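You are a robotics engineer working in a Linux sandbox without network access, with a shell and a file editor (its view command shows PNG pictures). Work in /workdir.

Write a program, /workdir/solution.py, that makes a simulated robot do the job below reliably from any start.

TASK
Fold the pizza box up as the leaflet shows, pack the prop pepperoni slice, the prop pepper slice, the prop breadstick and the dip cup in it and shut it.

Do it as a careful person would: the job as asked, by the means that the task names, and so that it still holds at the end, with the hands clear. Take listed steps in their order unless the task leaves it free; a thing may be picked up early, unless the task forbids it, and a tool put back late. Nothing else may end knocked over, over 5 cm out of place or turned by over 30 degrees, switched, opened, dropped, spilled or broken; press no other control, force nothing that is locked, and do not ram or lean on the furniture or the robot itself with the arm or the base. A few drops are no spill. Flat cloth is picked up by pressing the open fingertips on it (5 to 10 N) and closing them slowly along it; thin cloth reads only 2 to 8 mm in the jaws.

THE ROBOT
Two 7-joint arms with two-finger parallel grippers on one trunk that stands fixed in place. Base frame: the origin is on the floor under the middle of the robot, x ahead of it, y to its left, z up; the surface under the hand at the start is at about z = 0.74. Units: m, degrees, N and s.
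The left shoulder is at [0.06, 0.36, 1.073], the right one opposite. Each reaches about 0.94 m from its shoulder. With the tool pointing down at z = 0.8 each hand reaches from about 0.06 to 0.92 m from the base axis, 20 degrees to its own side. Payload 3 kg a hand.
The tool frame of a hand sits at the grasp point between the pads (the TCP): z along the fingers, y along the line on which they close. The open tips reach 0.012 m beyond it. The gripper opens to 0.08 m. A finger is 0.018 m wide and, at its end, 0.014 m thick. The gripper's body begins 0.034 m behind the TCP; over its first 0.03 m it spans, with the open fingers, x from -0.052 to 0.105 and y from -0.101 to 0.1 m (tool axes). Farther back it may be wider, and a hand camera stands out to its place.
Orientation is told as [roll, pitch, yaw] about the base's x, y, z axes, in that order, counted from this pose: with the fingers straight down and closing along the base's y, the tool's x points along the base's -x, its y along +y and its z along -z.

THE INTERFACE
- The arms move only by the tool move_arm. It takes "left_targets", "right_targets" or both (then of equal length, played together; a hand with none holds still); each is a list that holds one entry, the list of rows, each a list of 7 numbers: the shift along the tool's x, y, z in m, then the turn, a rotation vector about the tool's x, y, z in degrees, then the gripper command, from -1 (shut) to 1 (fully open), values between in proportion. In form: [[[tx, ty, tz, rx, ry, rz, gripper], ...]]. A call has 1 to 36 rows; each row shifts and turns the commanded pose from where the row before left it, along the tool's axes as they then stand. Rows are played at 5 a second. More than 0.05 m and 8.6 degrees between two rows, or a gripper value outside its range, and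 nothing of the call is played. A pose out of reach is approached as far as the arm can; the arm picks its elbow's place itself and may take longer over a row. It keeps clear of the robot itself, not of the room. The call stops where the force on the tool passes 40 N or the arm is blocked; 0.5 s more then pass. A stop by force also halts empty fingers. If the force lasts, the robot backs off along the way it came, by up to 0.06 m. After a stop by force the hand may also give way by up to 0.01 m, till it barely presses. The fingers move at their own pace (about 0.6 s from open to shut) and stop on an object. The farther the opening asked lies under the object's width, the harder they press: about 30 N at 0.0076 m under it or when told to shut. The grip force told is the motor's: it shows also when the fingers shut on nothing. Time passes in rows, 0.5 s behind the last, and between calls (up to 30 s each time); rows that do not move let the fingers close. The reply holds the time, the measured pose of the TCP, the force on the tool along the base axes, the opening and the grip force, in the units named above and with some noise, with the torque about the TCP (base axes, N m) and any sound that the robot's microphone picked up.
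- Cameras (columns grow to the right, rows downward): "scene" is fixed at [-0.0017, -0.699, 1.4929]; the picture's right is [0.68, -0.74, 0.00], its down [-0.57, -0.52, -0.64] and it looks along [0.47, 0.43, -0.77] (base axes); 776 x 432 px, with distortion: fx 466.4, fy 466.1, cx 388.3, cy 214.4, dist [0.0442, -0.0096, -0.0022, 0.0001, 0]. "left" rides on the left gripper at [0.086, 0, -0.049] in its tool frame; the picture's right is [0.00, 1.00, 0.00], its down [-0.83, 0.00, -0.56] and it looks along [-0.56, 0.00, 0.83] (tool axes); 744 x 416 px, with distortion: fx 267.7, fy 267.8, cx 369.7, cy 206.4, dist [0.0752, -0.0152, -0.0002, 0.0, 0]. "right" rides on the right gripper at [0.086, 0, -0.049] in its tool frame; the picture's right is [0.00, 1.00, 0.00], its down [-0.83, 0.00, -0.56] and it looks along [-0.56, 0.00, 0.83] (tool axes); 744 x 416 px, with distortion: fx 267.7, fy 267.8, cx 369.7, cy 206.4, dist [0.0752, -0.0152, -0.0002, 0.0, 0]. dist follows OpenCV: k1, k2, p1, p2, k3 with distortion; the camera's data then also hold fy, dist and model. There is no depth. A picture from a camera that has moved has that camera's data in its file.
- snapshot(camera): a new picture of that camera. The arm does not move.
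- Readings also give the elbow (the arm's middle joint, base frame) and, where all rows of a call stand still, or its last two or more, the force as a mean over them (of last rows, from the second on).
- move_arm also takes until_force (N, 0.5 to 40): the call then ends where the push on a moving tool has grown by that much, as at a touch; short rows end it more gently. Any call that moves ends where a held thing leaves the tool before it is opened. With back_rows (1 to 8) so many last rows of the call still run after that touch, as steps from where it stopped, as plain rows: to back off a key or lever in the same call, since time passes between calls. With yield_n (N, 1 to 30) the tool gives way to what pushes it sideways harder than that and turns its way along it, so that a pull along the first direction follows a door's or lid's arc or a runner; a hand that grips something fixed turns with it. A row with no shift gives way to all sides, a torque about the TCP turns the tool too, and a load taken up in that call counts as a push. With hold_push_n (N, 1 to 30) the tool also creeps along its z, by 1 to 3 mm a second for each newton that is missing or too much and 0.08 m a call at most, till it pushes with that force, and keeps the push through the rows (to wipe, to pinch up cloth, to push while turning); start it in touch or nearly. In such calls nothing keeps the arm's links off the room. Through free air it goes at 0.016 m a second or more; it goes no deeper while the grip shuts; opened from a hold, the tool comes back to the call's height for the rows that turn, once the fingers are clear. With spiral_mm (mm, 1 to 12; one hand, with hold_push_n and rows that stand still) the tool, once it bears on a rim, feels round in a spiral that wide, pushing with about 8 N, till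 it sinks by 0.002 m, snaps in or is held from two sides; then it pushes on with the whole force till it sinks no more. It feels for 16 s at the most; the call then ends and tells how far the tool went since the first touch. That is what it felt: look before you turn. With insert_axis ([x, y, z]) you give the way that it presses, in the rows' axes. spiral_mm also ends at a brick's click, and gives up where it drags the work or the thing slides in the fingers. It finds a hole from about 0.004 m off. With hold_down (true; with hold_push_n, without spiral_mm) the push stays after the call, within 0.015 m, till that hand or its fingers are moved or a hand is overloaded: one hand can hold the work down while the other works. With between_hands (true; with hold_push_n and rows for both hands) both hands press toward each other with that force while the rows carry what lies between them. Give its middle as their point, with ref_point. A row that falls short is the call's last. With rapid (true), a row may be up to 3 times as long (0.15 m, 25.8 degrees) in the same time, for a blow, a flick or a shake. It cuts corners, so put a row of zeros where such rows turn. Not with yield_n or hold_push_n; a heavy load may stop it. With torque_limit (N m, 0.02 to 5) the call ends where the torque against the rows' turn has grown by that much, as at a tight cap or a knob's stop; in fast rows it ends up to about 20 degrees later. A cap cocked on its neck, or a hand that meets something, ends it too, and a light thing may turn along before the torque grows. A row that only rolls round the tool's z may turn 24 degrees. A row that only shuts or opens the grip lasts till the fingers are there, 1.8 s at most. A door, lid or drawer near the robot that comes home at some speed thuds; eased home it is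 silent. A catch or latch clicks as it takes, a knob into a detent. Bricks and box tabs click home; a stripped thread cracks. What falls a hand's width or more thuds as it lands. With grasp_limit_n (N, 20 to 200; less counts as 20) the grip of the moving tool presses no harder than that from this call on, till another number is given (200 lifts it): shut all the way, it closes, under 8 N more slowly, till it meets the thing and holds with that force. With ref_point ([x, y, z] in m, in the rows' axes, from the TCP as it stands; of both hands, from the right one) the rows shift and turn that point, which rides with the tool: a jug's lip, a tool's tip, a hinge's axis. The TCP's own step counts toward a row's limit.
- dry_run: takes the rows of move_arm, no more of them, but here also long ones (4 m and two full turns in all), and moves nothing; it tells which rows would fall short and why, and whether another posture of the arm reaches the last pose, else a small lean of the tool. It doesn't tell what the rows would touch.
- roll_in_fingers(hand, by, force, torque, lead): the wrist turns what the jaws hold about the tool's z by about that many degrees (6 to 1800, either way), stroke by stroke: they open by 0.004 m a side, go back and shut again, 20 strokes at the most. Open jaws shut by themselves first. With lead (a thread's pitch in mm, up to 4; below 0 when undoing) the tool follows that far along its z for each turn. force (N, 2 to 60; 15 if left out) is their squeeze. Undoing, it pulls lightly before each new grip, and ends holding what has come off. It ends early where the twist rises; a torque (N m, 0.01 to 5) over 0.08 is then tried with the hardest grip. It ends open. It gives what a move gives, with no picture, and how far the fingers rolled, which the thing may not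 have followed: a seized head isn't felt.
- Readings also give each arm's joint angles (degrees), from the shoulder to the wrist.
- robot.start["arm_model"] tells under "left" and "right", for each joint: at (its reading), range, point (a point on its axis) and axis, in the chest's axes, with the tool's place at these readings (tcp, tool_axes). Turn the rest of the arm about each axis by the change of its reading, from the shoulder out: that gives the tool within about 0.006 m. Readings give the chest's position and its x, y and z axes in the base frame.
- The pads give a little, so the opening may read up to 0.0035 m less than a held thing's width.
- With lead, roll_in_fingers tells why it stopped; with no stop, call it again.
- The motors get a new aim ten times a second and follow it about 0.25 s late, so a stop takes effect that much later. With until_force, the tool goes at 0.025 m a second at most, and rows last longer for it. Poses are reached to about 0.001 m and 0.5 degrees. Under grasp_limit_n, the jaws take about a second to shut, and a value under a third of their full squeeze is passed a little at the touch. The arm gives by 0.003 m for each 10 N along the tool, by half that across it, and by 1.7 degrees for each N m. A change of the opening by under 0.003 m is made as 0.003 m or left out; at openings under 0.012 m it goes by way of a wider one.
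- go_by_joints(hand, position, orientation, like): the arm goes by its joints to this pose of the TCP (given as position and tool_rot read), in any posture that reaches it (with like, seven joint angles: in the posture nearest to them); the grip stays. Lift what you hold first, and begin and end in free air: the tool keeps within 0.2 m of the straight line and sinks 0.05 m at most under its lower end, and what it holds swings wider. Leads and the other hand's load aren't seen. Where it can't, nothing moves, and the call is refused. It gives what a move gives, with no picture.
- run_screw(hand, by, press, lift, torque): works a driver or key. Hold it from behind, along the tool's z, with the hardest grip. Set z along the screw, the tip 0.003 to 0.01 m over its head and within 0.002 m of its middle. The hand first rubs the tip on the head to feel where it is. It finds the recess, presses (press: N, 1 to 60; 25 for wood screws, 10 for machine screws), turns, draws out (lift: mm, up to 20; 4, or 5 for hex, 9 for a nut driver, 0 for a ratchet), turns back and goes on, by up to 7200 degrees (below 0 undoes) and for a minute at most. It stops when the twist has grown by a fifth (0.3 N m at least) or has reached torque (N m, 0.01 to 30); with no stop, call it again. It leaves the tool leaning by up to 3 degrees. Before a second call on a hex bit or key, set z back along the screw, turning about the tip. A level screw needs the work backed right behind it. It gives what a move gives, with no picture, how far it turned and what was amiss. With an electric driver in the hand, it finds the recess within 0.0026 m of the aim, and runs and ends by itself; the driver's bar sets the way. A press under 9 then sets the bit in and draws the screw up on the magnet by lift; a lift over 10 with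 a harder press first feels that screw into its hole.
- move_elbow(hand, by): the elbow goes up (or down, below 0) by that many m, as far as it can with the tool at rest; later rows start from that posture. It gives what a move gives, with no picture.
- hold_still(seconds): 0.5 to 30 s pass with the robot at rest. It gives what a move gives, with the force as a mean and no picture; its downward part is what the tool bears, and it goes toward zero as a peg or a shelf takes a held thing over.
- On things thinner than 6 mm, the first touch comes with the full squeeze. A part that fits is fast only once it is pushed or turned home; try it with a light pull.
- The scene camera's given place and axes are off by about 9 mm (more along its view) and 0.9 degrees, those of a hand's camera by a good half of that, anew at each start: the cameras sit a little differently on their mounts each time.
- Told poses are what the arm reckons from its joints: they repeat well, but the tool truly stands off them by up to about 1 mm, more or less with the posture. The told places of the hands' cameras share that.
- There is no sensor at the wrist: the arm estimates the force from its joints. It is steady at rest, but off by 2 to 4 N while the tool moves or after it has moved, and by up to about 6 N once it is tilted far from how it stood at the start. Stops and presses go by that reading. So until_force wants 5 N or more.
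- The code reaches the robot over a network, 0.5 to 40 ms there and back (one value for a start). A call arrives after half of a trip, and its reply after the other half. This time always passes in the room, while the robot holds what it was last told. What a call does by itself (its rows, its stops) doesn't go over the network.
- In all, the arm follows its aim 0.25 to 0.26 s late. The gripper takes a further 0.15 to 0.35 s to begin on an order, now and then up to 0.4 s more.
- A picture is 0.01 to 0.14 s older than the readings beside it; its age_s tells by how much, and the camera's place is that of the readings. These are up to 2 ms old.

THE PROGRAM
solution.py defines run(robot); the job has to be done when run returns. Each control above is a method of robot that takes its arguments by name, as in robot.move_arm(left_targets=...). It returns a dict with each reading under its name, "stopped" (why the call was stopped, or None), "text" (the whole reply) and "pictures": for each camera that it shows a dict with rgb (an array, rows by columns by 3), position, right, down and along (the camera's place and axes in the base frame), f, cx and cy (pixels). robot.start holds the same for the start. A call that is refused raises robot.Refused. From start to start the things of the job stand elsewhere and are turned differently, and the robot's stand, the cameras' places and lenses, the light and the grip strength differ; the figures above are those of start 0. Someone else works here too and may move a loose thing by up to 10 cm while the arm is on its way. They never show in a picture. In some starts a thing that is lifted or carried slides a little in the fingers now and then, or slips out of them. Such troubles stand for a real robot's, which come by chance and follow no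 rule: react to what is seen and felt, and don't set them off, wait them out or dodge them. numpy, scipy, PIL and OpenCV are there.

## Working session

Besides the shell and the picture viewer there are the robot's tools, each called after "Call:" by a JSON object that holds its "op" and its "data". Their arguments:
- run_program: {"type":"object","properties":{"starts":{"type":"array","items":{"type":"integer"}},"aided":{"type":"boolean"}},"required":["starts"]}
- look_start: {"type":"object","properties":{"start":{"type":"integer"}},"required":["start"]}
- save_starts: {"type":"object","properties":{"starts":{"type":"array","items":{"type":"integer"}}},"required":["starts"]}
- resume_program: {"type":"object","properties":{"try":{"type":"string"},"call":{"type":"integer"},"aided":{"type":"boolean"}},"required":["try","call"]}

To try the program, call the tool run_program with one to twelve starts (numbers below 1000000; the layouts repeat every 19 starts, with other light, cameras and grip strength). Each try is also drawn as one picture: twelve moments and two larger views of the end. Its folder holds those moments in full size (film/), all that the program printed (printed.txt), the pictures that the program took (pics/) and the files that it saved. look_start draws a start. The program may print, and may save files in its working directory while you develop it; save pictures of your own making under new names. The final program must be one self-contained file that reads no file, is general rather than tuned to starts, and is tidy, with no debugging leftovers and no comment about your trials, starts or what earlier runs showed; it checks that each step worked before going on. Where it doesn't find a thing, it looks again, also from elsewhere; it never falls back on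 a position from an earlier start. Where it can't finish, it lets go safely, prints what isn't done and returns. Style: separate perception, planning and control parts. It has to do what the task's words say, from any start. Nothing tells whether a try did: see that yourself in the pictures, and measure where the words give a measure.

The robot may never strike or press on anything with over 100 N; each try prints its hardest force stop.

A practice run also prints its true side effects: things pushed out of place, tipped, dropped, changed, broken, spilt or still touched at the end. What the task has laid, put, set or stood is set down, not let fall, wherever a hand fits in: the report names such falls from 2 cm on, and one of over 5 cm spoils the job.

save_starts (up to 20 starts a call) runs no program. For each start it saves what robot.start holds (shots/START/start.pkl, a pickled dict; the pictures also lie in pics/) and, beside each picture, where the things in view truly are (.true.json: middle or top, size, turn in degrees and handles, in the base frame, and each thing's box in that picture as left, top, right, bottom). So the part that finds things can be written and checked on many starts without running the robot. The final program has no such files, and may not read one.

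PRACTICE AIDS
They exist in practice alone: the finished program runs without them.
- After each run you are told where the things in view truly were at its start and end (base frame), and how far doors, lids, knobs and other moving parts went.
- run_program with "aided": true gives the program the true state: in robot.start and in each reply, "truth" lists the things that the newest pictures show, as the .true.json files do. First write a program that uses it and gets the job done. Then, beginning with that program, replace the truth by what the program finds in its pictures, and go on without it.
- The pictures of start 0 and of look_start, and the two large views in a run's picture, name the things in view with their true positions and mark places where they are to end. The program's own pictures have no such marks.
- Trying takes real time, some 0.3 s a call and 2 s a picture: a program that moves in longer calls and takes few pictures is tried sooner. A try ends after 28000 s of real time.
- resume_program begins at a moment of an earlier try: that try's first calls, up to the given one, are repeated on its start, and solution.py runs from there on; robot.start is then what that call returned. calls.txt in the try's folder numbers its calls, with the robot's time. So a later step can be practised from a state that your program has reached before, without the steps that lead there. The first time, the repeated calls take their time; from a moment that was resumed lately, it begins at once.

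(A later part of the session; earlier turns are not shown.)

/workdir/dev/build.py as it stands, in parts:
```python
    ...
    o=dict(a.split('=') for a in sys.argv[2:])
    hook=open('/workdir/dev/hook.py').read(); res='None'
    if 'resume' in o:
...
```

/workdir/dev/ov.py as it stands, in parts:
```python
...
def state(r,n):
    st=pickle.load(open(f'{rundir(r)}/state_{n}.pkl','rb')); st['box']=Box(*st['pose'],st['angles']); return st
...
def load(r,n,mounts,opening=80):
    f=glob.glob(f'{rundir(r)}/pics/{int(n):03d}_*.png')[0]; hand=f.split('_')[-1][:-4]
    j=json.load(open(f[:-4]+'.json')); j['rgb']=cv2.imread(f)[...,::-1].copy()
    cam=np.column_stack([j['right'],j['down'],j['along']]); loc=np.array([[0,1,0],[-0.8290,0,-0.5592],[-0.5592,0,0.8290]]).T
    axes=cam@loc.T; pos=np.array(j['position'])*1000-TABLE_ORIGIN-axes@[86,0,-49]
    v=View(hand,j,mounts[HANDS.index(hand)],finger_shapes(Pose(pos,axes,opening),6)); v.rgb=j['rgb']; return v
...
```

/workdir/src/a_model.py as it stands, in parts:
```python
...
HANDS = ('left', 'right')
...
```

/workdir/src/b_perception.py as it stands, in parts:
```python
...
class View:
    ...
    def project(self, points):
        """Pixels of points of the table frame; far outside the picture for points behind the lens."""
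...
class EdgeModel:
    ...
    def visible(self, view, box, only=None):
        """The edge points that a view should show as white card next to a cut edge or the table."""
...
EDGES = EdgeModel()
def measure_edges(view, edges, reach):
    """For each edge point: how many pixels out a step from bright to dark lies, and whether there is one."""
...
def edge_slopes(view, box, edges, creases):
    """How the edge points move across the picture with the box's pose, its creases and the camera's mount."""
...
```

```bash
cd /workdir && cat > /tmp/t.py <<'E'
import sys,os; sys.path.insert(0,'/workdir/dev')
from ov import *
np.set_printoptions(precision=2)
for r,n,pics,err in (('079:1',216,(204,205,212,213,223,224,232,233),(-.1,2.1,.2)),('079:2',168,(162,163,170,171,179,180,188,189),(-1.1,2.2,.1)),('062',117,(122,123,127,128,133,134,138,139),(.1,.2,-.1))):
    st=state(r,n); b=st['box']
    for h in HANDS:
        vs=[v for v in (load(r,k,st['mounts']) for k in pics) if v.hand==h]; S=[];O=[]
        for v in vs:
            e=EDGES.visible(v,b); off,f=measure_edges(v,e,3); sl=edge_slopes(v,b,e,()); i=HANDS.index(h)
            rad=(e.pixels-v.centre); r2=(rad**2).sum(1)/267**2
            pull=np.stack([np.sum((v.project(e.points+0.1*a)-e.pixels)*e.normals,1)/0.1 for a in (X,Y,Z)],1)
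            tilt=np.radians(np.cross(e.points-v.position,pull))[:,:2]
            ex=np.c_[np.ones(len(off)),(rad*e.normals).sum(1)/100,(rad*e.normals).sum(1)*r2/100,e.normals,tilt]
            S.append(np.c_[sl[:,:3],sl[:,3+6*i:9+6*i],ex][f]); O.append(off[f])
        S=np.vstack(S);O=np.concatenate(O)
        for tag,cols in (('base',[]),('swell',[9]),('swell+f+k',[9,10,11]),('all+c',[9,10,11,12,13]),('tilt',[9,14,15])):
            c=list(range(9))+cols; A=S[:,c]; w=np.ones(len(O))
            for it in range(5):
                x=np.linalg.solve(A.T*w@A+np.eye(len(c))*0.01,A.T@(w*O)); res=O-A@x; w=1/(1+(res/0.4)**2)
            print(r,h[0],tag,'err',x[:3]+err,'extra',x[9:],f'mad {np.median(abs(res)):.3f}')
E
python /tmp/t.py
```

```text
079:1 l base err [-0.42  1.83  0.17] extra [] mad 0.246
079:1 l swell err [-0.42  1.79  0.16] extra [0.08] mad 0.239
079:1 l swell+f+k err [-0.55  1.84  0.08] extra [0.07 0.1  0.17] mad 0.208
079:1 l all+c err [-0.57  1.88  0.08] extra [ 0.09 -0.27  0.16 -0.45 -1.51] mad 0.205
079:1 l tilt err [-0.55  2.28  0.08] extra [ 0.04 -0.09 -0.01] mad 0.199
079:1 r base err [ 1.33  1.87 -0.27] extra [] mad 0.271
079:1 r swell err [ 1.29  1.89 -0.26] extra [0.03] mad 0.276
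079:1 r swell+f+k err [ 1.41  1.93 -0.29] extra [ 0.04 -0.05 -0.1 ] mad 0.270
079:1 r all+c err [ 1.42  1.94 -0.28] extra [ 0.03 -0.09 -0.11 -0.3   0.03] mad 0.277
079:1 r tilt err [ 1.07  1.88 -0.32] extra [ 0.03  0.01 -0.09] mad 0.237
079:2 l base err [-0.72  1.87  0.28] extra [] mad 0.198
079:2 l swell err [-0.72  1.87  0.28] extra [0.] mad 0.199
079:2 l swell+f+k err [-0.68  1.93  0.24] extra [0.01 0.34 0.06] mad 0.200
079:2 l all+c err [-0.69  1.94  0.25] extra [ 0.02 -0.02  0.02  0.12 -0.93] mad 0.201
079:2 l tilt err [-0.57  2.11  0.27] extra [ 0.01 -0.03  0.03] mad 0.190
079:2 r base err [ 0.52  2.13 -0.28] extra [] mad 0.260
079:2 r swell err [ 0.5   2.14 -0.27] extra [0.02] mad 0.259
079:2 r swell+f+k err [ 0.4   2.21 -0.2 ] extra [0.03 0.7  0.  ] mad 0.258
079:2 r all+c err [ 0.31  2.23 -0.17] extra [ 0.03  0.81  0.   -0.03  0.26] mad 0.258
079:2 r tilt err [ 0.18  2.12 -0.26] extra [ 0.02  0.01 -0.06] mad 0.235
062 l base err [-0.05  1.06 -0.24] extra [] mad 0.243
062 l swell err [-0.    1.03 -0.23] extra [0.09] mad 0.233
062 l swell+f+k err [ 0.02  1.09 -0.23] extra [0.09 0.09 0.1 ] mad 0.225
062 l all+c err [ 0.15  1.24 -0.1 ] extra [ 0.12 -0.81  0.06 -0.05 -2.22] mad 0.194
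062 l tilt err [ 0.58  1.4  -0.23] extra [ 0.11 -0.06  0.11] mad 0.184
062 r base err [ 0.1  -0.35 -0.15] extra [] mad 0.285
062 r swell err [-0.03 -0.26 -0.11] extra [0.09] mad 0.270
062 r swell+f+k err [-0.12 -0.14 -0.06] extra [ 0.08  0.35 -0.19] mad 0.264
062 r all+c err [-0.46 -0.01  0.01] extra [ 0.09 -0.37 -0.24 -0.39 -1.25] mad 0.276
062 r tilt err [ 0.29 -0.14 -0.09] extra [ 0.1  -0.03  0.07] mad 0.273
```

```bash
cd /workdir; wc -l src/*.py; cat src/a_model.py src/c_planning.py
```

```text
  216 src/a_model.py
  393 src/b_perception.py
  408 src/c_planning.py
  448 src/d_control.py
  304 src/e_job.py
 1769 total
"""Fold a flat pizza box as its leaflet shows, pack four props in it and shut it.

Lengths are in mm, angles in degrees and forces in N. The table frame is the robot's base
frame lifted to the table top. The box frame sits under the middle of the box's bottom:
v points from the lid to the front wall, u away from the robot once the box is at its
working place, z up.

Parts: geometry and models, perception, planning, control, the job.
"""
from collections import namedtuple

import cv2
import numpy as np
from scipy.optimize import least_squares
from scipy.spatial.transform import Rotation


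class Setback(Exception):
    """A step did not go as planned; it may be tried again after a new look."""


class Unfinished(Exception):
    """The job cannot be taken any further."""


# ======================================================================================
# Geometry and models
# ======================================================================================

X, Y, Z = np.eye(3)
TABLE_ORIGIN = np.array([0.0, 0.0, 740.0])
HANDS = ('left', 'right')


def sind(angle):
    return np.sin(np.radians(angle))


def cosd(angle):
    return np.cos(np.radians(angle))


def wrap(angle, period=360):
    return (angle + period / 2) % period - period / 2


def unit(vector):
    vector = np.asarray(vector, float)
    return vector / np.linalg.norm(vector, axis=-1, keepdims=True)


def turn(axis, angle):
    """Matrix of a turn about an axis."""
    return cv2.Rodrigues(unit(axis) * np.radians(angle))[0]


def heading(angle):
    return np.array([cosd(angle), sind(angle), 0.0])


def raised(points, z):
    """Points of the plane, put at the height z."""
    points = np.asarray(points, float)
    return np.concatenate([points, np.full(points.shape[:-1] + (1,), z)], -1)


CARD = 2.8              # thickness; the creases turn about its middle
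SIDE_U = 91.5           # crease of a side wall
END_V = 96.5            # creases of the front wall and the back wall
EAR_V = 93.2            # crease of an ear
WALL = 51.2             # height of a wall
ROLL = 6.7              # strip on top of the doubled front wall
WING_U, WING = 86.9, 42.4
FLAP_V, FLAP = -331.0, 43.0

Panel = namedtuple('Panel', 'parent crease outward outline')


def make_panels():
    """The panels of the blank, parents first, with their convex outlines as they lie flat."""
    def mirrored(half):
        return half + [(-u, v) for u, v in half[::-1]]

    panels = {}

    def add(name, parent, crease, outward, outline):
        outline = np.array(outline, float)
        if cv2.contourArea(np.float32(outline), oriented=True) < 0:
            outline = outline[::-1]
        panels[name] = Panel(parent, raised(crease, CARD / 2), outward, outline)

    add('bottom', None, (0, 0), None, mirrored([(SIDE_U, -END_V), (SIDE_U, END_V)]))
    add('front wall', 'bottom', (0, END_V), Y, mirrored([(92.5, END_V), (92.5, 147.7)]))
    add('wall top', 'front wall', (0, 147.7), Y, mirrored([(89, 147.7), (89, 154.4)]))
    add('inner wall', 'wall top', (0, 154.4), Y, mirrored([(88.7, 154.4), (86.3, 202)]))
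    add('back wall', 'bottom', (0, -END_V), -Y, mirrored([(92.5, -147.5), (92.5, -END_V)]))
    add('lid', 'back wall', (0, -147.5), -Y, mirrored([(WING_U, FLAP_V), (WING_U, -147.5)]))
    add('flap', 'lid', (0, FLAP_V), -Y, mirrored([(71, FLAP_V - FLAP), (82, FLAP_V)]))
    for side, s in (('near', -1), ('far', 1)):
        edge = SIDE_U + WALL
        add(f'{side} wall', 'bottom', (s * SIDE_U, 0), s * X,
            [(s * u, v) for u, v in ((SIDE_U, -EAR_V), (edge, -EAR_V), (edge, EAR_V), (SIDE_U, EAR_V))])
        for end, e in (('back', -1), ('front', 1)):
            add(f'{side} {end} ear', f'{side} wall', (0, e * EAR_V), e * Y,
                [(s * u, e * v) for u, v in ((95, EAR_V), (140.5, EAR_V), (140.5, 132), (130.5, 152.3), (95, 152.3))])
        add(f'{side} wing', 'lid', (s * WING_U, 0), s * X,
            [(s * u, v) for u, v in ((WING_U, -325), (WING_U + WING, -308), (WING_U + WING, -203),
                                     (122, -184.5), (112, -170.5), (100, -160), (WING_U, -154))])
    return panels


PANELS = make_panels()
CREASES = [name for name in PANELS if PANELS[name].parent]


def hangs_on(name, ancestor):
    return name is not None and (name == ancestor or hangs_on(PANELS[name].parent, ancestor))


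class Box:
    """Where the box lies, and how far each crease is folded (0 is flat)."""

    def __init__(self, x, y, yaw, angles=None):
        self.pose = np.array([x, y, yaw], float)
        self.origin = np.array([x, y, 0.0])
        self.axes = turn(Z, yaw)
        self.angles = dict(angles or dict.fromkeys(CREASES, 0.0))

    def moved_to(self, pose):
        return Box(*pose, self.angles)

    def folded(self, angles):
        return Box(*self.pose, {**self.angles, **angles})

    def to_table(self, points):
        return np.asarray(points, float) @ self.axes.T + self.origin

    def from_table(self, points):
        return (np.asarray(points, float) - self.origin) @ self.axes

    def frames(self):
        """For each panel, the turn and shift that take its flat shape to where it is now."""
        frames = {'bottom': (self.axes, self.origin)}
        for name in CREASES:
            panel = PANELS[name]
            axes, origin = frames[panel.parent]
            fold = turn(np.cross(panel.outward, Z), self.angles[name])
            frames[name] = (axes @ fold, origin + axes @ (panel.crease - fold @ panel.crease))
        return frames

    def corners(self):
        """The corners of each panel in the table frame."""
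        return [raised(PANELS[name].outline, CARD / 2) @ axes.T + origin
                for name, (axes, origin) in self.frames().items()]


def rounded_slab(width, length, layers):
    """Hull points of a solid made of rounded rectangles: (height, inset, corner radius) each."""
    points = []
    for z, inset, radius in layers:
        for angle in np.arange(7.5, 360, 15):
            way = heading(angle)
            half = np.array([width / 2, length / 2, 0]) - (inset + radius) * (X + Y)
            points.append(np.sign(way) * half + radius * way + z * Z)
    return np.array(points)


# grip: how far over the prop's underside the fingertips take it; slot: its place in the box
Kind = namedtuple('Kind', 'width length hull grip slot')
SLICE_HULL = rounded_slab(54, 73.5, [(0, 0, 6), (15, 0, 6)])
KINDS = {
    'pepperoni slice': Kind(54, 74, SLICE_HULL, 7.5, (-34, -41)),
    'pepper slice': Kind(54, 74, SLICE_HULL, 7.5, (-34, 39)),
    'breadstick': Kind(26, 90, rounded_slab(26, 90, [(2, 5, 8), (10, 0, 13), (19, 5, 8)]), 7, (40, -32)),
    'dip cup': Kind(46, 46, rounded_slab(46, 46, [(0, 5, 18), (26, 0, 23)]), 12, (38, 48)),
}

# pose: x, y and the heading of the prop's short side; misfit: how far its outline is off
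Prop = namedtuple('Prop', 'kind pose misfit')


def prop_hull(prop, z=0.0):
    return KINDS[prop.kind].hull @ turn(Z, prop.pose[2]).T + [*prop.pose[:2], z]


# A hand's pose. opening None leaves the fingers as they are.
Pose = namedtuple('Pose', 'position axes opening')
DOWN = np.diag([-1.0, 1.0, -1.0])
TIP = 12.0              # the fingertips beyond the TCP
FINGER = 14.5           # thickness of a fingertip
CORNER = 4.0            # radius of its corners
OPEN = 80.0
SHOULDERS = {'left': np.array([60, 360, 333.0]), 'right': np.array([60, -360, 333.0])}
YAW_MIDDLE, YAW_PLAY = {'left': -68, 'right': 68}, 150
HAND_BODY = np.array([(x, y, z) for z in (-34, -95) for x, y in
                      [(x, y) for x in (-32, 32) for y in (-102, -50, 50, 102)]
                      + [(x, y) for x in (-52, 105) for y in (-30, 30)]], float)


def finger_shapes(pose, margin=0.0):
    """The corners of both fingers of a hand."""
    profile = ((-margin, TIP + margin), (FINGER + margin, TIP + margin), (-margin, -34), (26 + margin, -34))
    return [np.array([(x, side * (pose.opening / 2 + y), z) for x in (-9 - margin, 9 + margin) for y, z in profile])
            @ pose.axes.T + pose.position for side in (-1, 1)]


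def hand_axes(yaw, lean=0.0, toward=Y):
    """Axes of a hand that points down with this yaw, its wrist leaning toward a level direction."""
    return turn(np.cross(Z, toward), lean) @ turn(Z, yaw) @ DOWN


def hand_yaw(hand, axes):
    """The yaw of a hand, counted within the range of its wrist."""
    m = axes @ DOWN
    yaw = np.degrees(np.arctan2(m[1, 0] - m[0, 1], m[0, 0] + m[1, 1]))
    return YAW_MIDDLE[hand] + wrap(yaw - YAW_MIDDLE[hand])


# ======================================================================================
# Planning
# ======================================================================================

HOVER = 130.0           # fingertips at this height pass over the box and the props
OUTWARD = {'left': 1, 'right': -1}      # the way along v in which each hand leaves the other alone


def on_box(box, point, axes, opening=None, spot=(0, 0, TIP)):
    """The pose that brings a spot of the hand to a point of the box frame."""
    axes = box.axes @ axes
    return Pose(box.to_table(point) - axes @ spot, axes, opening)


def low_corner(lean, y=0.0):
    """The middle of the fingertip's rounded corner that is lowest when the hand leans toward its camera."""
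    return (5 * np.sign(lean), y, TIP - CORNER)


def shifted(pose, by):
    return pose._replace(position=pose.position + by)


def hovering(pose, height=HOVER):
    return shifted(pose, Z * max(0.0, height - (pose.position + TIP * pose.axes[:, 2])[2]))


def upright(hand, pose):
    return pose._replace(axes=hand_axes(hand_yaw(hand, pose.axes)))


def from_shoulder(hand, pose):
    """Where the wrist is, counted from the shoulder."""
    return pose.position - 210 * pose.axes[:, 2] - SHOULDERS[hand]


def plain_posture(hand, pose):
    """Joint angles near those with which the arm takes an upright pose with its elbow on top."""
    wrist, mirror = from_shoulder(hand, pose), -OUTWARD[hand]
    bearing = np.degrees(np.arctan2(wrist[1], wrist[0]))
    return [mirror * bearing, 0, 0, 140, 0, 45, mirror * (bearing - hand_yaw(hand, pose.axes))]


def at_ease(hand, pose):
    """The pose moved away from the robot until the arm is not folded up tight."""
    while np.linalg.norm(from_shoulder(hand, pose)[:2]) < 320:
        pose = shifted(pose, 5 * X)
    return pose


def can_take(hand, pose, table):
    """Is the pose within the arm's reach, with the hand clear of the leaflet?"""
    wrist = from_shoulder(hand, pose)
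    return (280 < np.linalg.norm(wrist[:2]) < 82 + np.sqrt(719 ** 2 - wrist[2] ** 2)
            and abs(hand_yaw(hand, pose.axes) - YAW_MIDDLE[hand]) < YAW_PLAY
            and table.fixed_room(np.vstack([HAND_BODY @ pose.axes.T + pose.position, *finger_shapes(pose)])).min() > 7)


def standoff(pose, table):
    """The pose drawn toward the robot until the hand can turn freely."""
    while table.fixed_room(pose.position * [1, 1, 0]) < 130 and pose.position[0] > 450:
        pose = shifted(pose, -10 * X)
    return pose


# --- Places to look from and to work at -------------------------------------------------

def survey_poses(wide):
    """Pairs of poses whose pictures cover the table."""
    spread = 130 * wide
    return [{hand: Pose(np.array([x, y + OUTWARD[hand] * spread, 330]), hand_axes(-OUTWARD[hand] * yaw), OPEN)
             for hand, y in (('left', left), ('right', right))}
            for x, left, right, yaw in ((380, 200, -330, 0), (540, 260, -400, 80), (520, 200, -330, 165))]


def viewing_poses(box):
    """Poses from which the two cameras show the whole box."""
    lid_is_up = box.angles['back wall'] > 15
    return {'left': on_box(box, (-80, 140, 228), hand_axes(0), OPEN),
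            'right': on_box(box, (-80, -380, 280) if lid_is_up else (-80, -260, 228), hand_axes(0), OPEN)}


def calibration_poses(box):
    """Close views of the blank from several sides, which tell a camera's error from the box's place."""
    return [{'left': on_box(box, (u, 70, z), hand_axes(-yaw), OPEN),
             'right': on_box(box, (u, -230, z), hand_axes(yaw), OPEN)}
            for u, z, yaw in ((-50, 130, 0), (0, 170, 90), (40, 140, 170))]


# The box's poses for folding the tray, for the flap and the near wing, and for all that follows.
Places = namedtuple('Places', 'tray rim lid')


def working_places(table):
    """Poses at which both arms reach the work, on the table and short of the leaflet."""
    strip = table.grid.points[np.abs(table.grid.points[:, 0, 1] + 120) < 230].reshape(-1, 2)
    near = np.median([row[table.edge_room(row) > 0, 0].min(initial=900)
                      for row in strip.reshape(-1, table.grid.shape[1], 2)])
    far = strip[table.grid.look_up(table.fixed, strip) > 0, 0].min(initial=2000)
    tray, rim = min(max(500, near + 165), far - 280), max(495, near + 155)
    y = 95 + 1.2 * (rim - 495)
    return Places(np.array([tray, -110 + 1.2 * max(0, 500 - tray), 0]),
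                  np.array([rim, y, 0]), np.array([min(rim, far - 255), y, 0]))


def working_room(box, ahead, grid):
    """Mask of the part of the table that the box and the hands will sweep at the places still ahead."""
    def area(pose, u, back, front):
        return Box(*pose).to_table([(-u, back, 0), (u, back, 0), (u, front, 0), (-u, front, 0)])

    shapes = [area(pose, *extent) for pose in ahead[-2:] for extent in ((120, -420, 130), (190, -420, -150))]
    if len(ahead) == len(Places._fields):
        shapes += [area(ahead[0], 165, -420, 175), area(ahead[0], 105, 0, 240)]
    shapes += [np.vstack(box.moved_to(box.pose + share * (ahead[0] - box.pose)).corners())
               for share in np.linspace(0, 1, 6)]
    return grid.paint(shapes)


# --- Pushing the flat blank by its edges ------------------------------------------------

BLANK_MIDDLE = np.array([0.0, -88.0, 0.0])
BLANK_GYRATION = 165.0
PUSH_SPOTS = (
    [(np.array([s * u, v, 0.0]), -s * X) for s in (-1, 1)
     for u, v in [(SIDE_U + WALL, v) for v in (-72, -35, 15, 70)] + [(WING_U + WING, v) for v in (-225, -285)]]
    + [(np.array([u, FLAP_V - FLAP, 0.0]), Y) for u in (-45, 0, 45)] + [(np.array([0.0, 202.0, 0.0]), -Y)])


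def pushed(box, spot, length):
    """The box after a push square to its edge that takes its middle so far."""
    point, inward = spot
    angle = np.degrees(length * np.cross(point - BLANK_MIDDLE, inward)[2] / BLANK_GYRATION ** 2)
    middle = box.to_table(BLANK_MIDDLE + length * np.sinc(angle / 360) * turn(Z, angle / 2) @ inward)
    yaw = box.pose[2] + angle
    return box.moved_to([*(middle - turn(Z, yaw) @ BLANK_MIDDLE)[:2], yaw])


def push_path(box, spot, length, yaw, lean):
    """Poses of closed fingers whose narrow side skims the table behind the edge. The first is short of it."""
    point, inward = spot
    axes = hand_axes(yaw, lean, inward)
    corner = low_corner(axes[:, 0] @ inward)
    return [on_box(pushed(box, spot, done), point - gap * inward + CORNER * Z, axes, 0, corner)
            for done, gap in [(0, 16)] + [(done, 3.6) for done in np.linspace(0, length, 2 + int(length / 25))]]


def plan_push(box, goal, table, props):
    """The one push that takes the blank nearest to the goal: the hand, its path and the box after it."""
    def distance(b):
        gap = b.to_table(BLANK_MIDDLE) - Box(*goal).to_table(BLANK_MIDDLE)
        return np.hypot(np.linalg.norm(gap), 1.3 * BLANK_GYRATION * np.radians(wrap(b.pose[2] - goal[2])))

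    def room(points):
        gaps = [np.linalg.norm(points[:, None, :2] - prop_hull(p)[::3, :2], axis=2).min() for p in props]
        return min([table.fixed_room(points).min()] + gaps)

    rim = EDGES.points[::4]
    needed = min(15, room(box.to_table(rim)) - 4)
    options = [(distance(pushed(box, spot, length)), spot, length)
               for spot in PUSH_SPOTS for length in range(8, 200, 8)]
    for left_over, spot, length in sorted(options, key=lambda option: option[0]):
        if left_over > distance(box) - 3:
            break
        stages = [pushed(box, spot, done) for done in np.linspace(0, length, 6)[1:]]
        if any(room(b.to_table(rim)) < needed or table.edge_room(b.to_table(BLANK_MIDDLE)) < 90 for b in stages):
            continue
        square = np.degrees(np.arctan2(spot[1][1], spot[1][0]))
        hands = HANDS if box.to_table(spot[0])[1] > 0 else HANDS[::-1]
        for lean, hand in [(lean, hand) for lean in (0, 12, 24) for hand in hands]:
            for yaw in sorted((square, square + 180), key=lambda a: abs(wrap(a + box.pose[2] + 20 * OUTWARD[hand]))):
                path = push_path(box, spot, length, yaw, lean)
                if (all(can_take(hand, pose, table) for pose in path + [hovering(path[0])])
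                        and room(np.vstack(finger_shapes(path[0]))) > 10 and table.edge_room(path[0].position) > 15):
                    return hand, path, stages[-1]
    return None


# --- Taking and setting down the props --------------------------------------------------

Grasp = namedtuple('Grasp', 'hand pose width upright')


def is_clear(pose, box, props):
    """Can the open hand come straight down to this pose without meeting the box or these props?"""
    grid = Grid(pose.position, 130, 2.0)
    corners = box.corners()
    fingers = grid.paint([f[f[:, 2] < 35] for f in finger_shapes(pose, 2) if f[:, 2].min() < 35])
    if (fingers & grid.paint([prop_hull(p) for p in props])).any():
        return False
    if (grid.paint(finger_shapes(pose)) & grid.paint([c for c in corners if c[:, 2].max() > 8])).any():
        return False
    body = (HAND_BODY @ pose.axes.T + pose.position)[np.abs(HAND_BODY[:, 0]) < 60]
    return not (grid.paint([body]) & grid.paint([c for c in corners if c[:, 2].max() > body[:, 2].min() - 2])).any()


def plan_grasp(prop, box, others, table, z=0.0):
    """The plainest grasp of a prop: upright and across its short side where reach and room allow."""
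    kind = KINDS[prop.kind]
    sides = [(yaw, kind.width, 0) for yaw in range(90, 450, 30 if prop.kind == 'dip cup' else 180)]
    if 'slice' in prop.kind:
        sides += [(yaw, kind.length, 30) for yaw in (0, 180)]
    tilts = (0, -10, 10) if prop.kind == 'breadstick' else (0,)
    options = [(penalty + abs(lean) + 2 * abs(tilt) + (24 - gap) / 4 + lift + 60 * (hand == 'right')
                + abs(wrap(prop.pose[2] + yaw - 0.7 * YAW_MIDDLE[hand])) / 60,
                hand, prop.pose[2] + yaw, width, lean, tilt, gap, lift)
               for hand in HANDS for yaw, width, penalty in sides for lean in (0, -10, 10, -20, 20, -28, 28)
               for tilt in tilts for gap in (24, 10) for lift in (0, 3)]
    for _, hand, yaw, width, lean, tilt, gap, lift in sorted(options):
        axes = hand_axes(yaw) @ turn(Y, lean) @ turn(X, tilt)
        opening = min(OPEN, width + gap)
        tips = raised(prop.pose[:2], z + kind.grip + lift + (opening / 2 + FINGER) * abs(sind(tilt)) / 2)
        pose = Pose(tips - TIP * axes[:, 2], axes, opening)
        if can_take(hand, pose, table) and can_take(hand, hovering(pose), table) and is_clear(pose, box, others):
            return Grasp(hand, pose, width, hand == 'left' and lean == tilt == 0 and width == kind.width)
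    return None


def carried_to(grasp, prop, pose, rise=0.0):
    """The hand's pose that puts the grasped prop at a new pose, so much higher than it stood."""
    spin = turn(Z, pose[2] - prop.pose[2])
    offset = grasp.pose.position - raised(prop.pose[:2], 0)
    return Pose(raised(pose[:2], rise) + spin @ offset, spin @ grasp.pose.axes, None)


def plan_parking(grasp, prop, others, room, table):
    """A pose for a prop outside the working room, where the left hand can take it upright."""
    grid = table.grid
    reach = np.linalg.norm(grid.points - SHOULDERS['left'][:2], axis=2)
    own_reach = np.linalg.norm(grid.points - SHOULDERS[grasp.hand][:2], axis=2)
    radius = KINDS[prop.kind].length / 2 + 8
    slack = np.min([grid.distance(room) - radius, table.from_edge - radius, table.from_fixed - 115,
                    770 - reach, 790 - own_reach, reach - 270]
                   + [np.linalg.norm(grid.points - p.pose[:2], axis=2) - radius - KINDS[p.kind].length / 2 - 20
                      for p in others], 0)
    merit = np.minimum(slack, 15) - 0.02 * np.linalg.norm(grid.points - prop.pose[:2], axis=2)
    best = np.unravel_index(merit.argmax(), merit.shape)
    if slack[best] < -12:
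        return None
    for spin in sorted(range(-180, 180, 15), key=lambda a: abs(wrap(prop.pose[2] + a, 180)) + abs(a) / 4):
        pose = np.array([*grid.points[best], prop.pose[2] + spin])
        if can_take(grasp.hand, carried_to(grasp, prop, pose)._replace(opening=OPEN), table):
            return pose
    return None


def slot_pose(grasp, prop, box):
    """The prop's pose in its slot, turned so that the hand closes along u with its camera at the front wall."""
    spin = box.pose[2] - 90 - hand_yaw('left', grasp.pose.axes)
    return np.array([*box.to_table(raised(KINDS[prop.kind].slot, 0))[:2], prop.pose[2] + spin])


# --- Folding ----------------------------------------------------------------------------

# One hand pins the card down at a point while the other works; it may lean toward its camera.
Pin = namedtuple('Pin', 'hand point yaw lean opening')
# A panel that is lifted off the table by its edge: where along the crease, and how far it is
# bent, since a crease keeps only about 0.6 of that. bite is the fingers' preload on the edge.
# The hand leans back from the panel, and aside to keep its wrist off the other arm.
Fold = namedtuple('Fold', 'hand place yaw height peak bite lean aside pin')
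FOLDS = {
    'near wall': Fold('right', -25, 90, WALL, 151, 6.5, 8, 0, Pin('left', (54, 20), -180, 24, 70)),
    'far wall': Fold('left', 22, -90, WALL, 151, 7.0, 8, 16, Pin('right', (-52, -18), 0, 10, OPEN)),
    'flap': Fold('right', 0, 0, FLAP, 135, 5.5, 8, 0, Pin('left', (0, -170), -90, 0, 70)),
    'near wing': Fold('right', -280, 90, WING, 166, 7.0, 6, 0, Pin('left', (54, -235), -180, 23, 70)),
    'far wing': Fold('left', -218, -90, WING, 166, 7.0, 4, 16, Pin('right', (-51, -262), 0, 10, OPEN)),
}
EAR_HANDS = {'front': ('left', Pin('right', (0, -152), 0, 0, 70)), 'back': ('right', Pin('left', (0, 152), 0, 0, 70))}
EAR_PEAK = 150
SKIM_LEAN = 2.3         # just enough to keep the inner finger off the card


def pin_pose(box, pin):
    """The pose in which the pinning fingers just touch the card."""
    axes = hand_axes(pin.yaw) @ turn(Y, -pin.lean)
    return on_box(box, (*pin.point, CARD + CORNER), axes, pin.opening, low_corner(pin.lean))


class Crease:
    """Finger poses in the plane across a flat panel's crease: s runs from the crease toward the edge."""

    def __init__(self, box, name):
        self.box, self.fold, self.outward = box, FOLDS[name], PANELS[name].outward
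        self.origin = PANELS[name].crease * [1, 1, 0] + self.fold.place * (X + Y - np.abs(self.outward))

    def finger(self, s, z, lean, opening, y):
        axes = hand_axes(self.fold.yaw, lean, self.outward) @ turn(Y, -self.fold.aside)
        corner = low_corner(self.fold.aside, y * np.sign(axes[:, 1] @ self.outward))
        return on_box(self.box, self.origin + s * self.outward + (z + CORNER) * Z, axes, opening, corner)

    def pad(self, s, z):
        """The outer finger of the open hand, by the lower edge of its pad."""
        return self.finger(s, z, SKIM_LEAN, OPEN, OPEN / 2)

    def back(self, s, z, lean=SKIM_LEAN):
        """The closed hand, by the lower edge of the inner finger's back."""
        return self.finger(s, z, lean, 0, -FINGER)

    def pad_offset(self, measured, s, z):
        """How far a measured pose is from pad(s, z), outward and upward."""
        gap = (measured.position - self.pad(s, z).position) @ self.box.axes
        return gap @ self.outward, gap[2]

    def move_by(self, s, z):
        self.origin = self.origin + s * self.outward + z * Z

    def prying(self, bite, top=32):
        """The pad bears on the edge and takes it up along its arc by friction, then lets go of it."""
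        edge = self.fold.height
        path = [self.pad(edge - x, -0.2) for x in np.linspace(3, bite, 5)[1:]]
        path += [self.pad((edge - bite) * cosd(a), max(0.6, (edge - bite) * sind(a)))
                 for a in (2, 5, *np.linspace(10, top, 4))]
        z = (edge + 4) * sind(top)
        return path, [self.pad((edge + 4) * cosd(top), z), self.pad(edge + 8, z)]

    def bending(self, start, bite, peak):
        """The back of the closed fingers takes the panel on from the start to the peak, then comes back."""
        def on_edge(angle, bite):
            lap, lean = np.interp(angle, [10, 45, 76], [6, 7, 11]), np.interp(angle, [10, 45], [SKIM_LEAN, fold.lean])
            s, z = face(angle, edge - bite)
            return self.back(s - lap * sind(lean), max(1.8, z - lap), lean)

        def face(angle, radius):
            return (radius * cosd(angle) + CARD / 2 * sind(angle),
                    radius * sind(angle) + CARD / 2 * (1 - cosd(angle)))

        fold, edge, radius = self.fold, self.fold.height, self.fold.height - 13
        path = [self.back(edge + 12, z) for z in (30, 12, 5)]
        path += [on_edge(start, x) for x in (-8, -4, -2, *np.linspace(-1, bite, 7))]
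        path += [on_edge(a, np.interp(a, [35, 60], [bite, 0])) for a in np.linspace(start, 76, 14)[1:]]
        angles = np.linspace(90, peak, 6)
        path += [self.back(*face(a, radius), lean) for a, lean in zip(angles, np.linspace(fold.lean, 15, 6))]
        return path, path[-2:-7:-2] + [self.back(s * edge, radius, fold.lean) for s in (0.4, 0.6)]


def ear_pose(box, name, angle, gap=0.0, rise=0.0):
    """Closed fingers against the outside of an ear that is folded by the angle."""
    side, end = PANELS[PANELS[name].parent].outward, PANELS[name].outward
    along, normal = end * cosd(angle) - side * sind(angle), side * cosd(angle) + end * sind(angle)
    corner = 9 * np.clip(4 * cosd(angle), -1, 1) * side + FINGER * min(1, 4 * sind(angle)) * end
    point = (SIDE_U + 1.5) * side + EAR_V * end + 46 * along + (CARD / 2 + gap) * normal + corner + (11 + rise) * Z
    return on_box(box, point, hand_axes(0, np.interp(angle, [0, 60, 90, 120], [6, 14, 14, 6]), normal), 0)


def wall_grip(box, name):
    """The pose in which a hand holds a standing wall by its faces."""
    if name == 'near wall':
        return on_box(box, (-SIDE_U, -58, 22), hand_axes(90))
    return on_box(box, (0, 93, 25), hand_axes(0))


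def pitched(box, pose, v, angle):
    """A pose that rides with the box as this is tipped about the line across it at v."""
    spin, pivot = turn(box.axes[:, 0], angle), box.to_table((0, v, 0))
    return Pose(pivot + spin @ (pose.position - pivot), spin @ pose.axes, None)


def front_back(box, v, z, lean, opening=0.0):
    """The left hand, closing along v, by the back of the finger that faces the tray."""
    return on_box(box, (0, v, z), hand_axes(0, lean), opening, (0, -opening / 2 - FINGER, TIP))


def front_pad(box, v, z, lean, opening):
    """The left hand, closing along v, by the pad of the finger that stays outside the front wall."""
    return on_box(box, (0, v, z), hand_axes(0, lean), opening, (0, opening / 2, TIP))


def inner_wall_point(angle, curl, reach):
    """(v, z) on the outside of the inner wall, with the front wall at the angle and its top curled."""
    way = [heading(a)[:2] for a in (angle, angle + curl / 2, angle + curl, angle + curl - 90)]
    return (END_V, CARD / 2) + WALL * way[0] + ROLL * way[1] + reach * way[2] + CARD / 2 * way[3]


def front_raising(box):
    """The fingers, under the end of the inner wall, stand the front wall up and open behind it."""
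    path = [front_back(box, *(inner_wall_point(a, 16, 47) - 15 * heading(65)[:2]), 25) for a in (20, 30, 40, 50)]
    path += [front_back(box, *inner_wall_point(a, 12, 32), lean) for a, lean in ((60, 28), (70, 33), (80, 39), (87, 45))]
    return path, [front_back(box, *inner_wall_point(87, 12, 32), 45, w) for w in (15, 30, 45, 45, 45)]


def front_rolling(box):
    """One finger backs the front wall while the other takes the inner wall over and down; then they pinch."""
    over = [(120, 46, 45, 45), (110, 45, 45, 45), (99.5, 45, 45, 45), (99, 44, 30, 42), (99, 42, 15, 38),
            (99, 40, 0, 35), (99, 30, 0, 30)]
    pinch = [(99, 22, 0, 30), (99, 14, 0, 27), (99, 13, 0, 23), (99, 15, 0, 23), (98.5, 15, 0, 19), (98.5, 15, 0, 15)]
    return [front_pad(box, *p) for p in over], [front_pad(box, *p) for p in pinch]


def lid_point(total, reach):
    """(v, z) on the outside of the lid when the back wall and the lid are folded by the total together."""
    back = min(90, 0.72 * total)
    way = [heading(180 - a)[:2] for a in (back, total, total - 90)]
    return (-END_V, CARD / 2) + WALL * way[0] + reach * way[1] + CARD / 2 * way[2]


def behind_lid(box, v, z, lean, depth=9):
    """The right hand, by the narrow side of its fingers, behind the lid."""
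    return on_box(box, (0, v, z), hand_axes(90, lean, -Y), 60, (-depth, 0, TIP - 1.5))


def lid_pose(box, total, reach, lean, depth=9):
    return behind_lid(box, *lid_point(total, reach), lean, depth)


def before_front(box, v, z):
    """The left hand, by the narrow side of its fingers, in front of the box."""
    return on_box(box, (0, v, z), hand_axes(-90, 45), 60, (-8, 0, TIP - 1.5))
```

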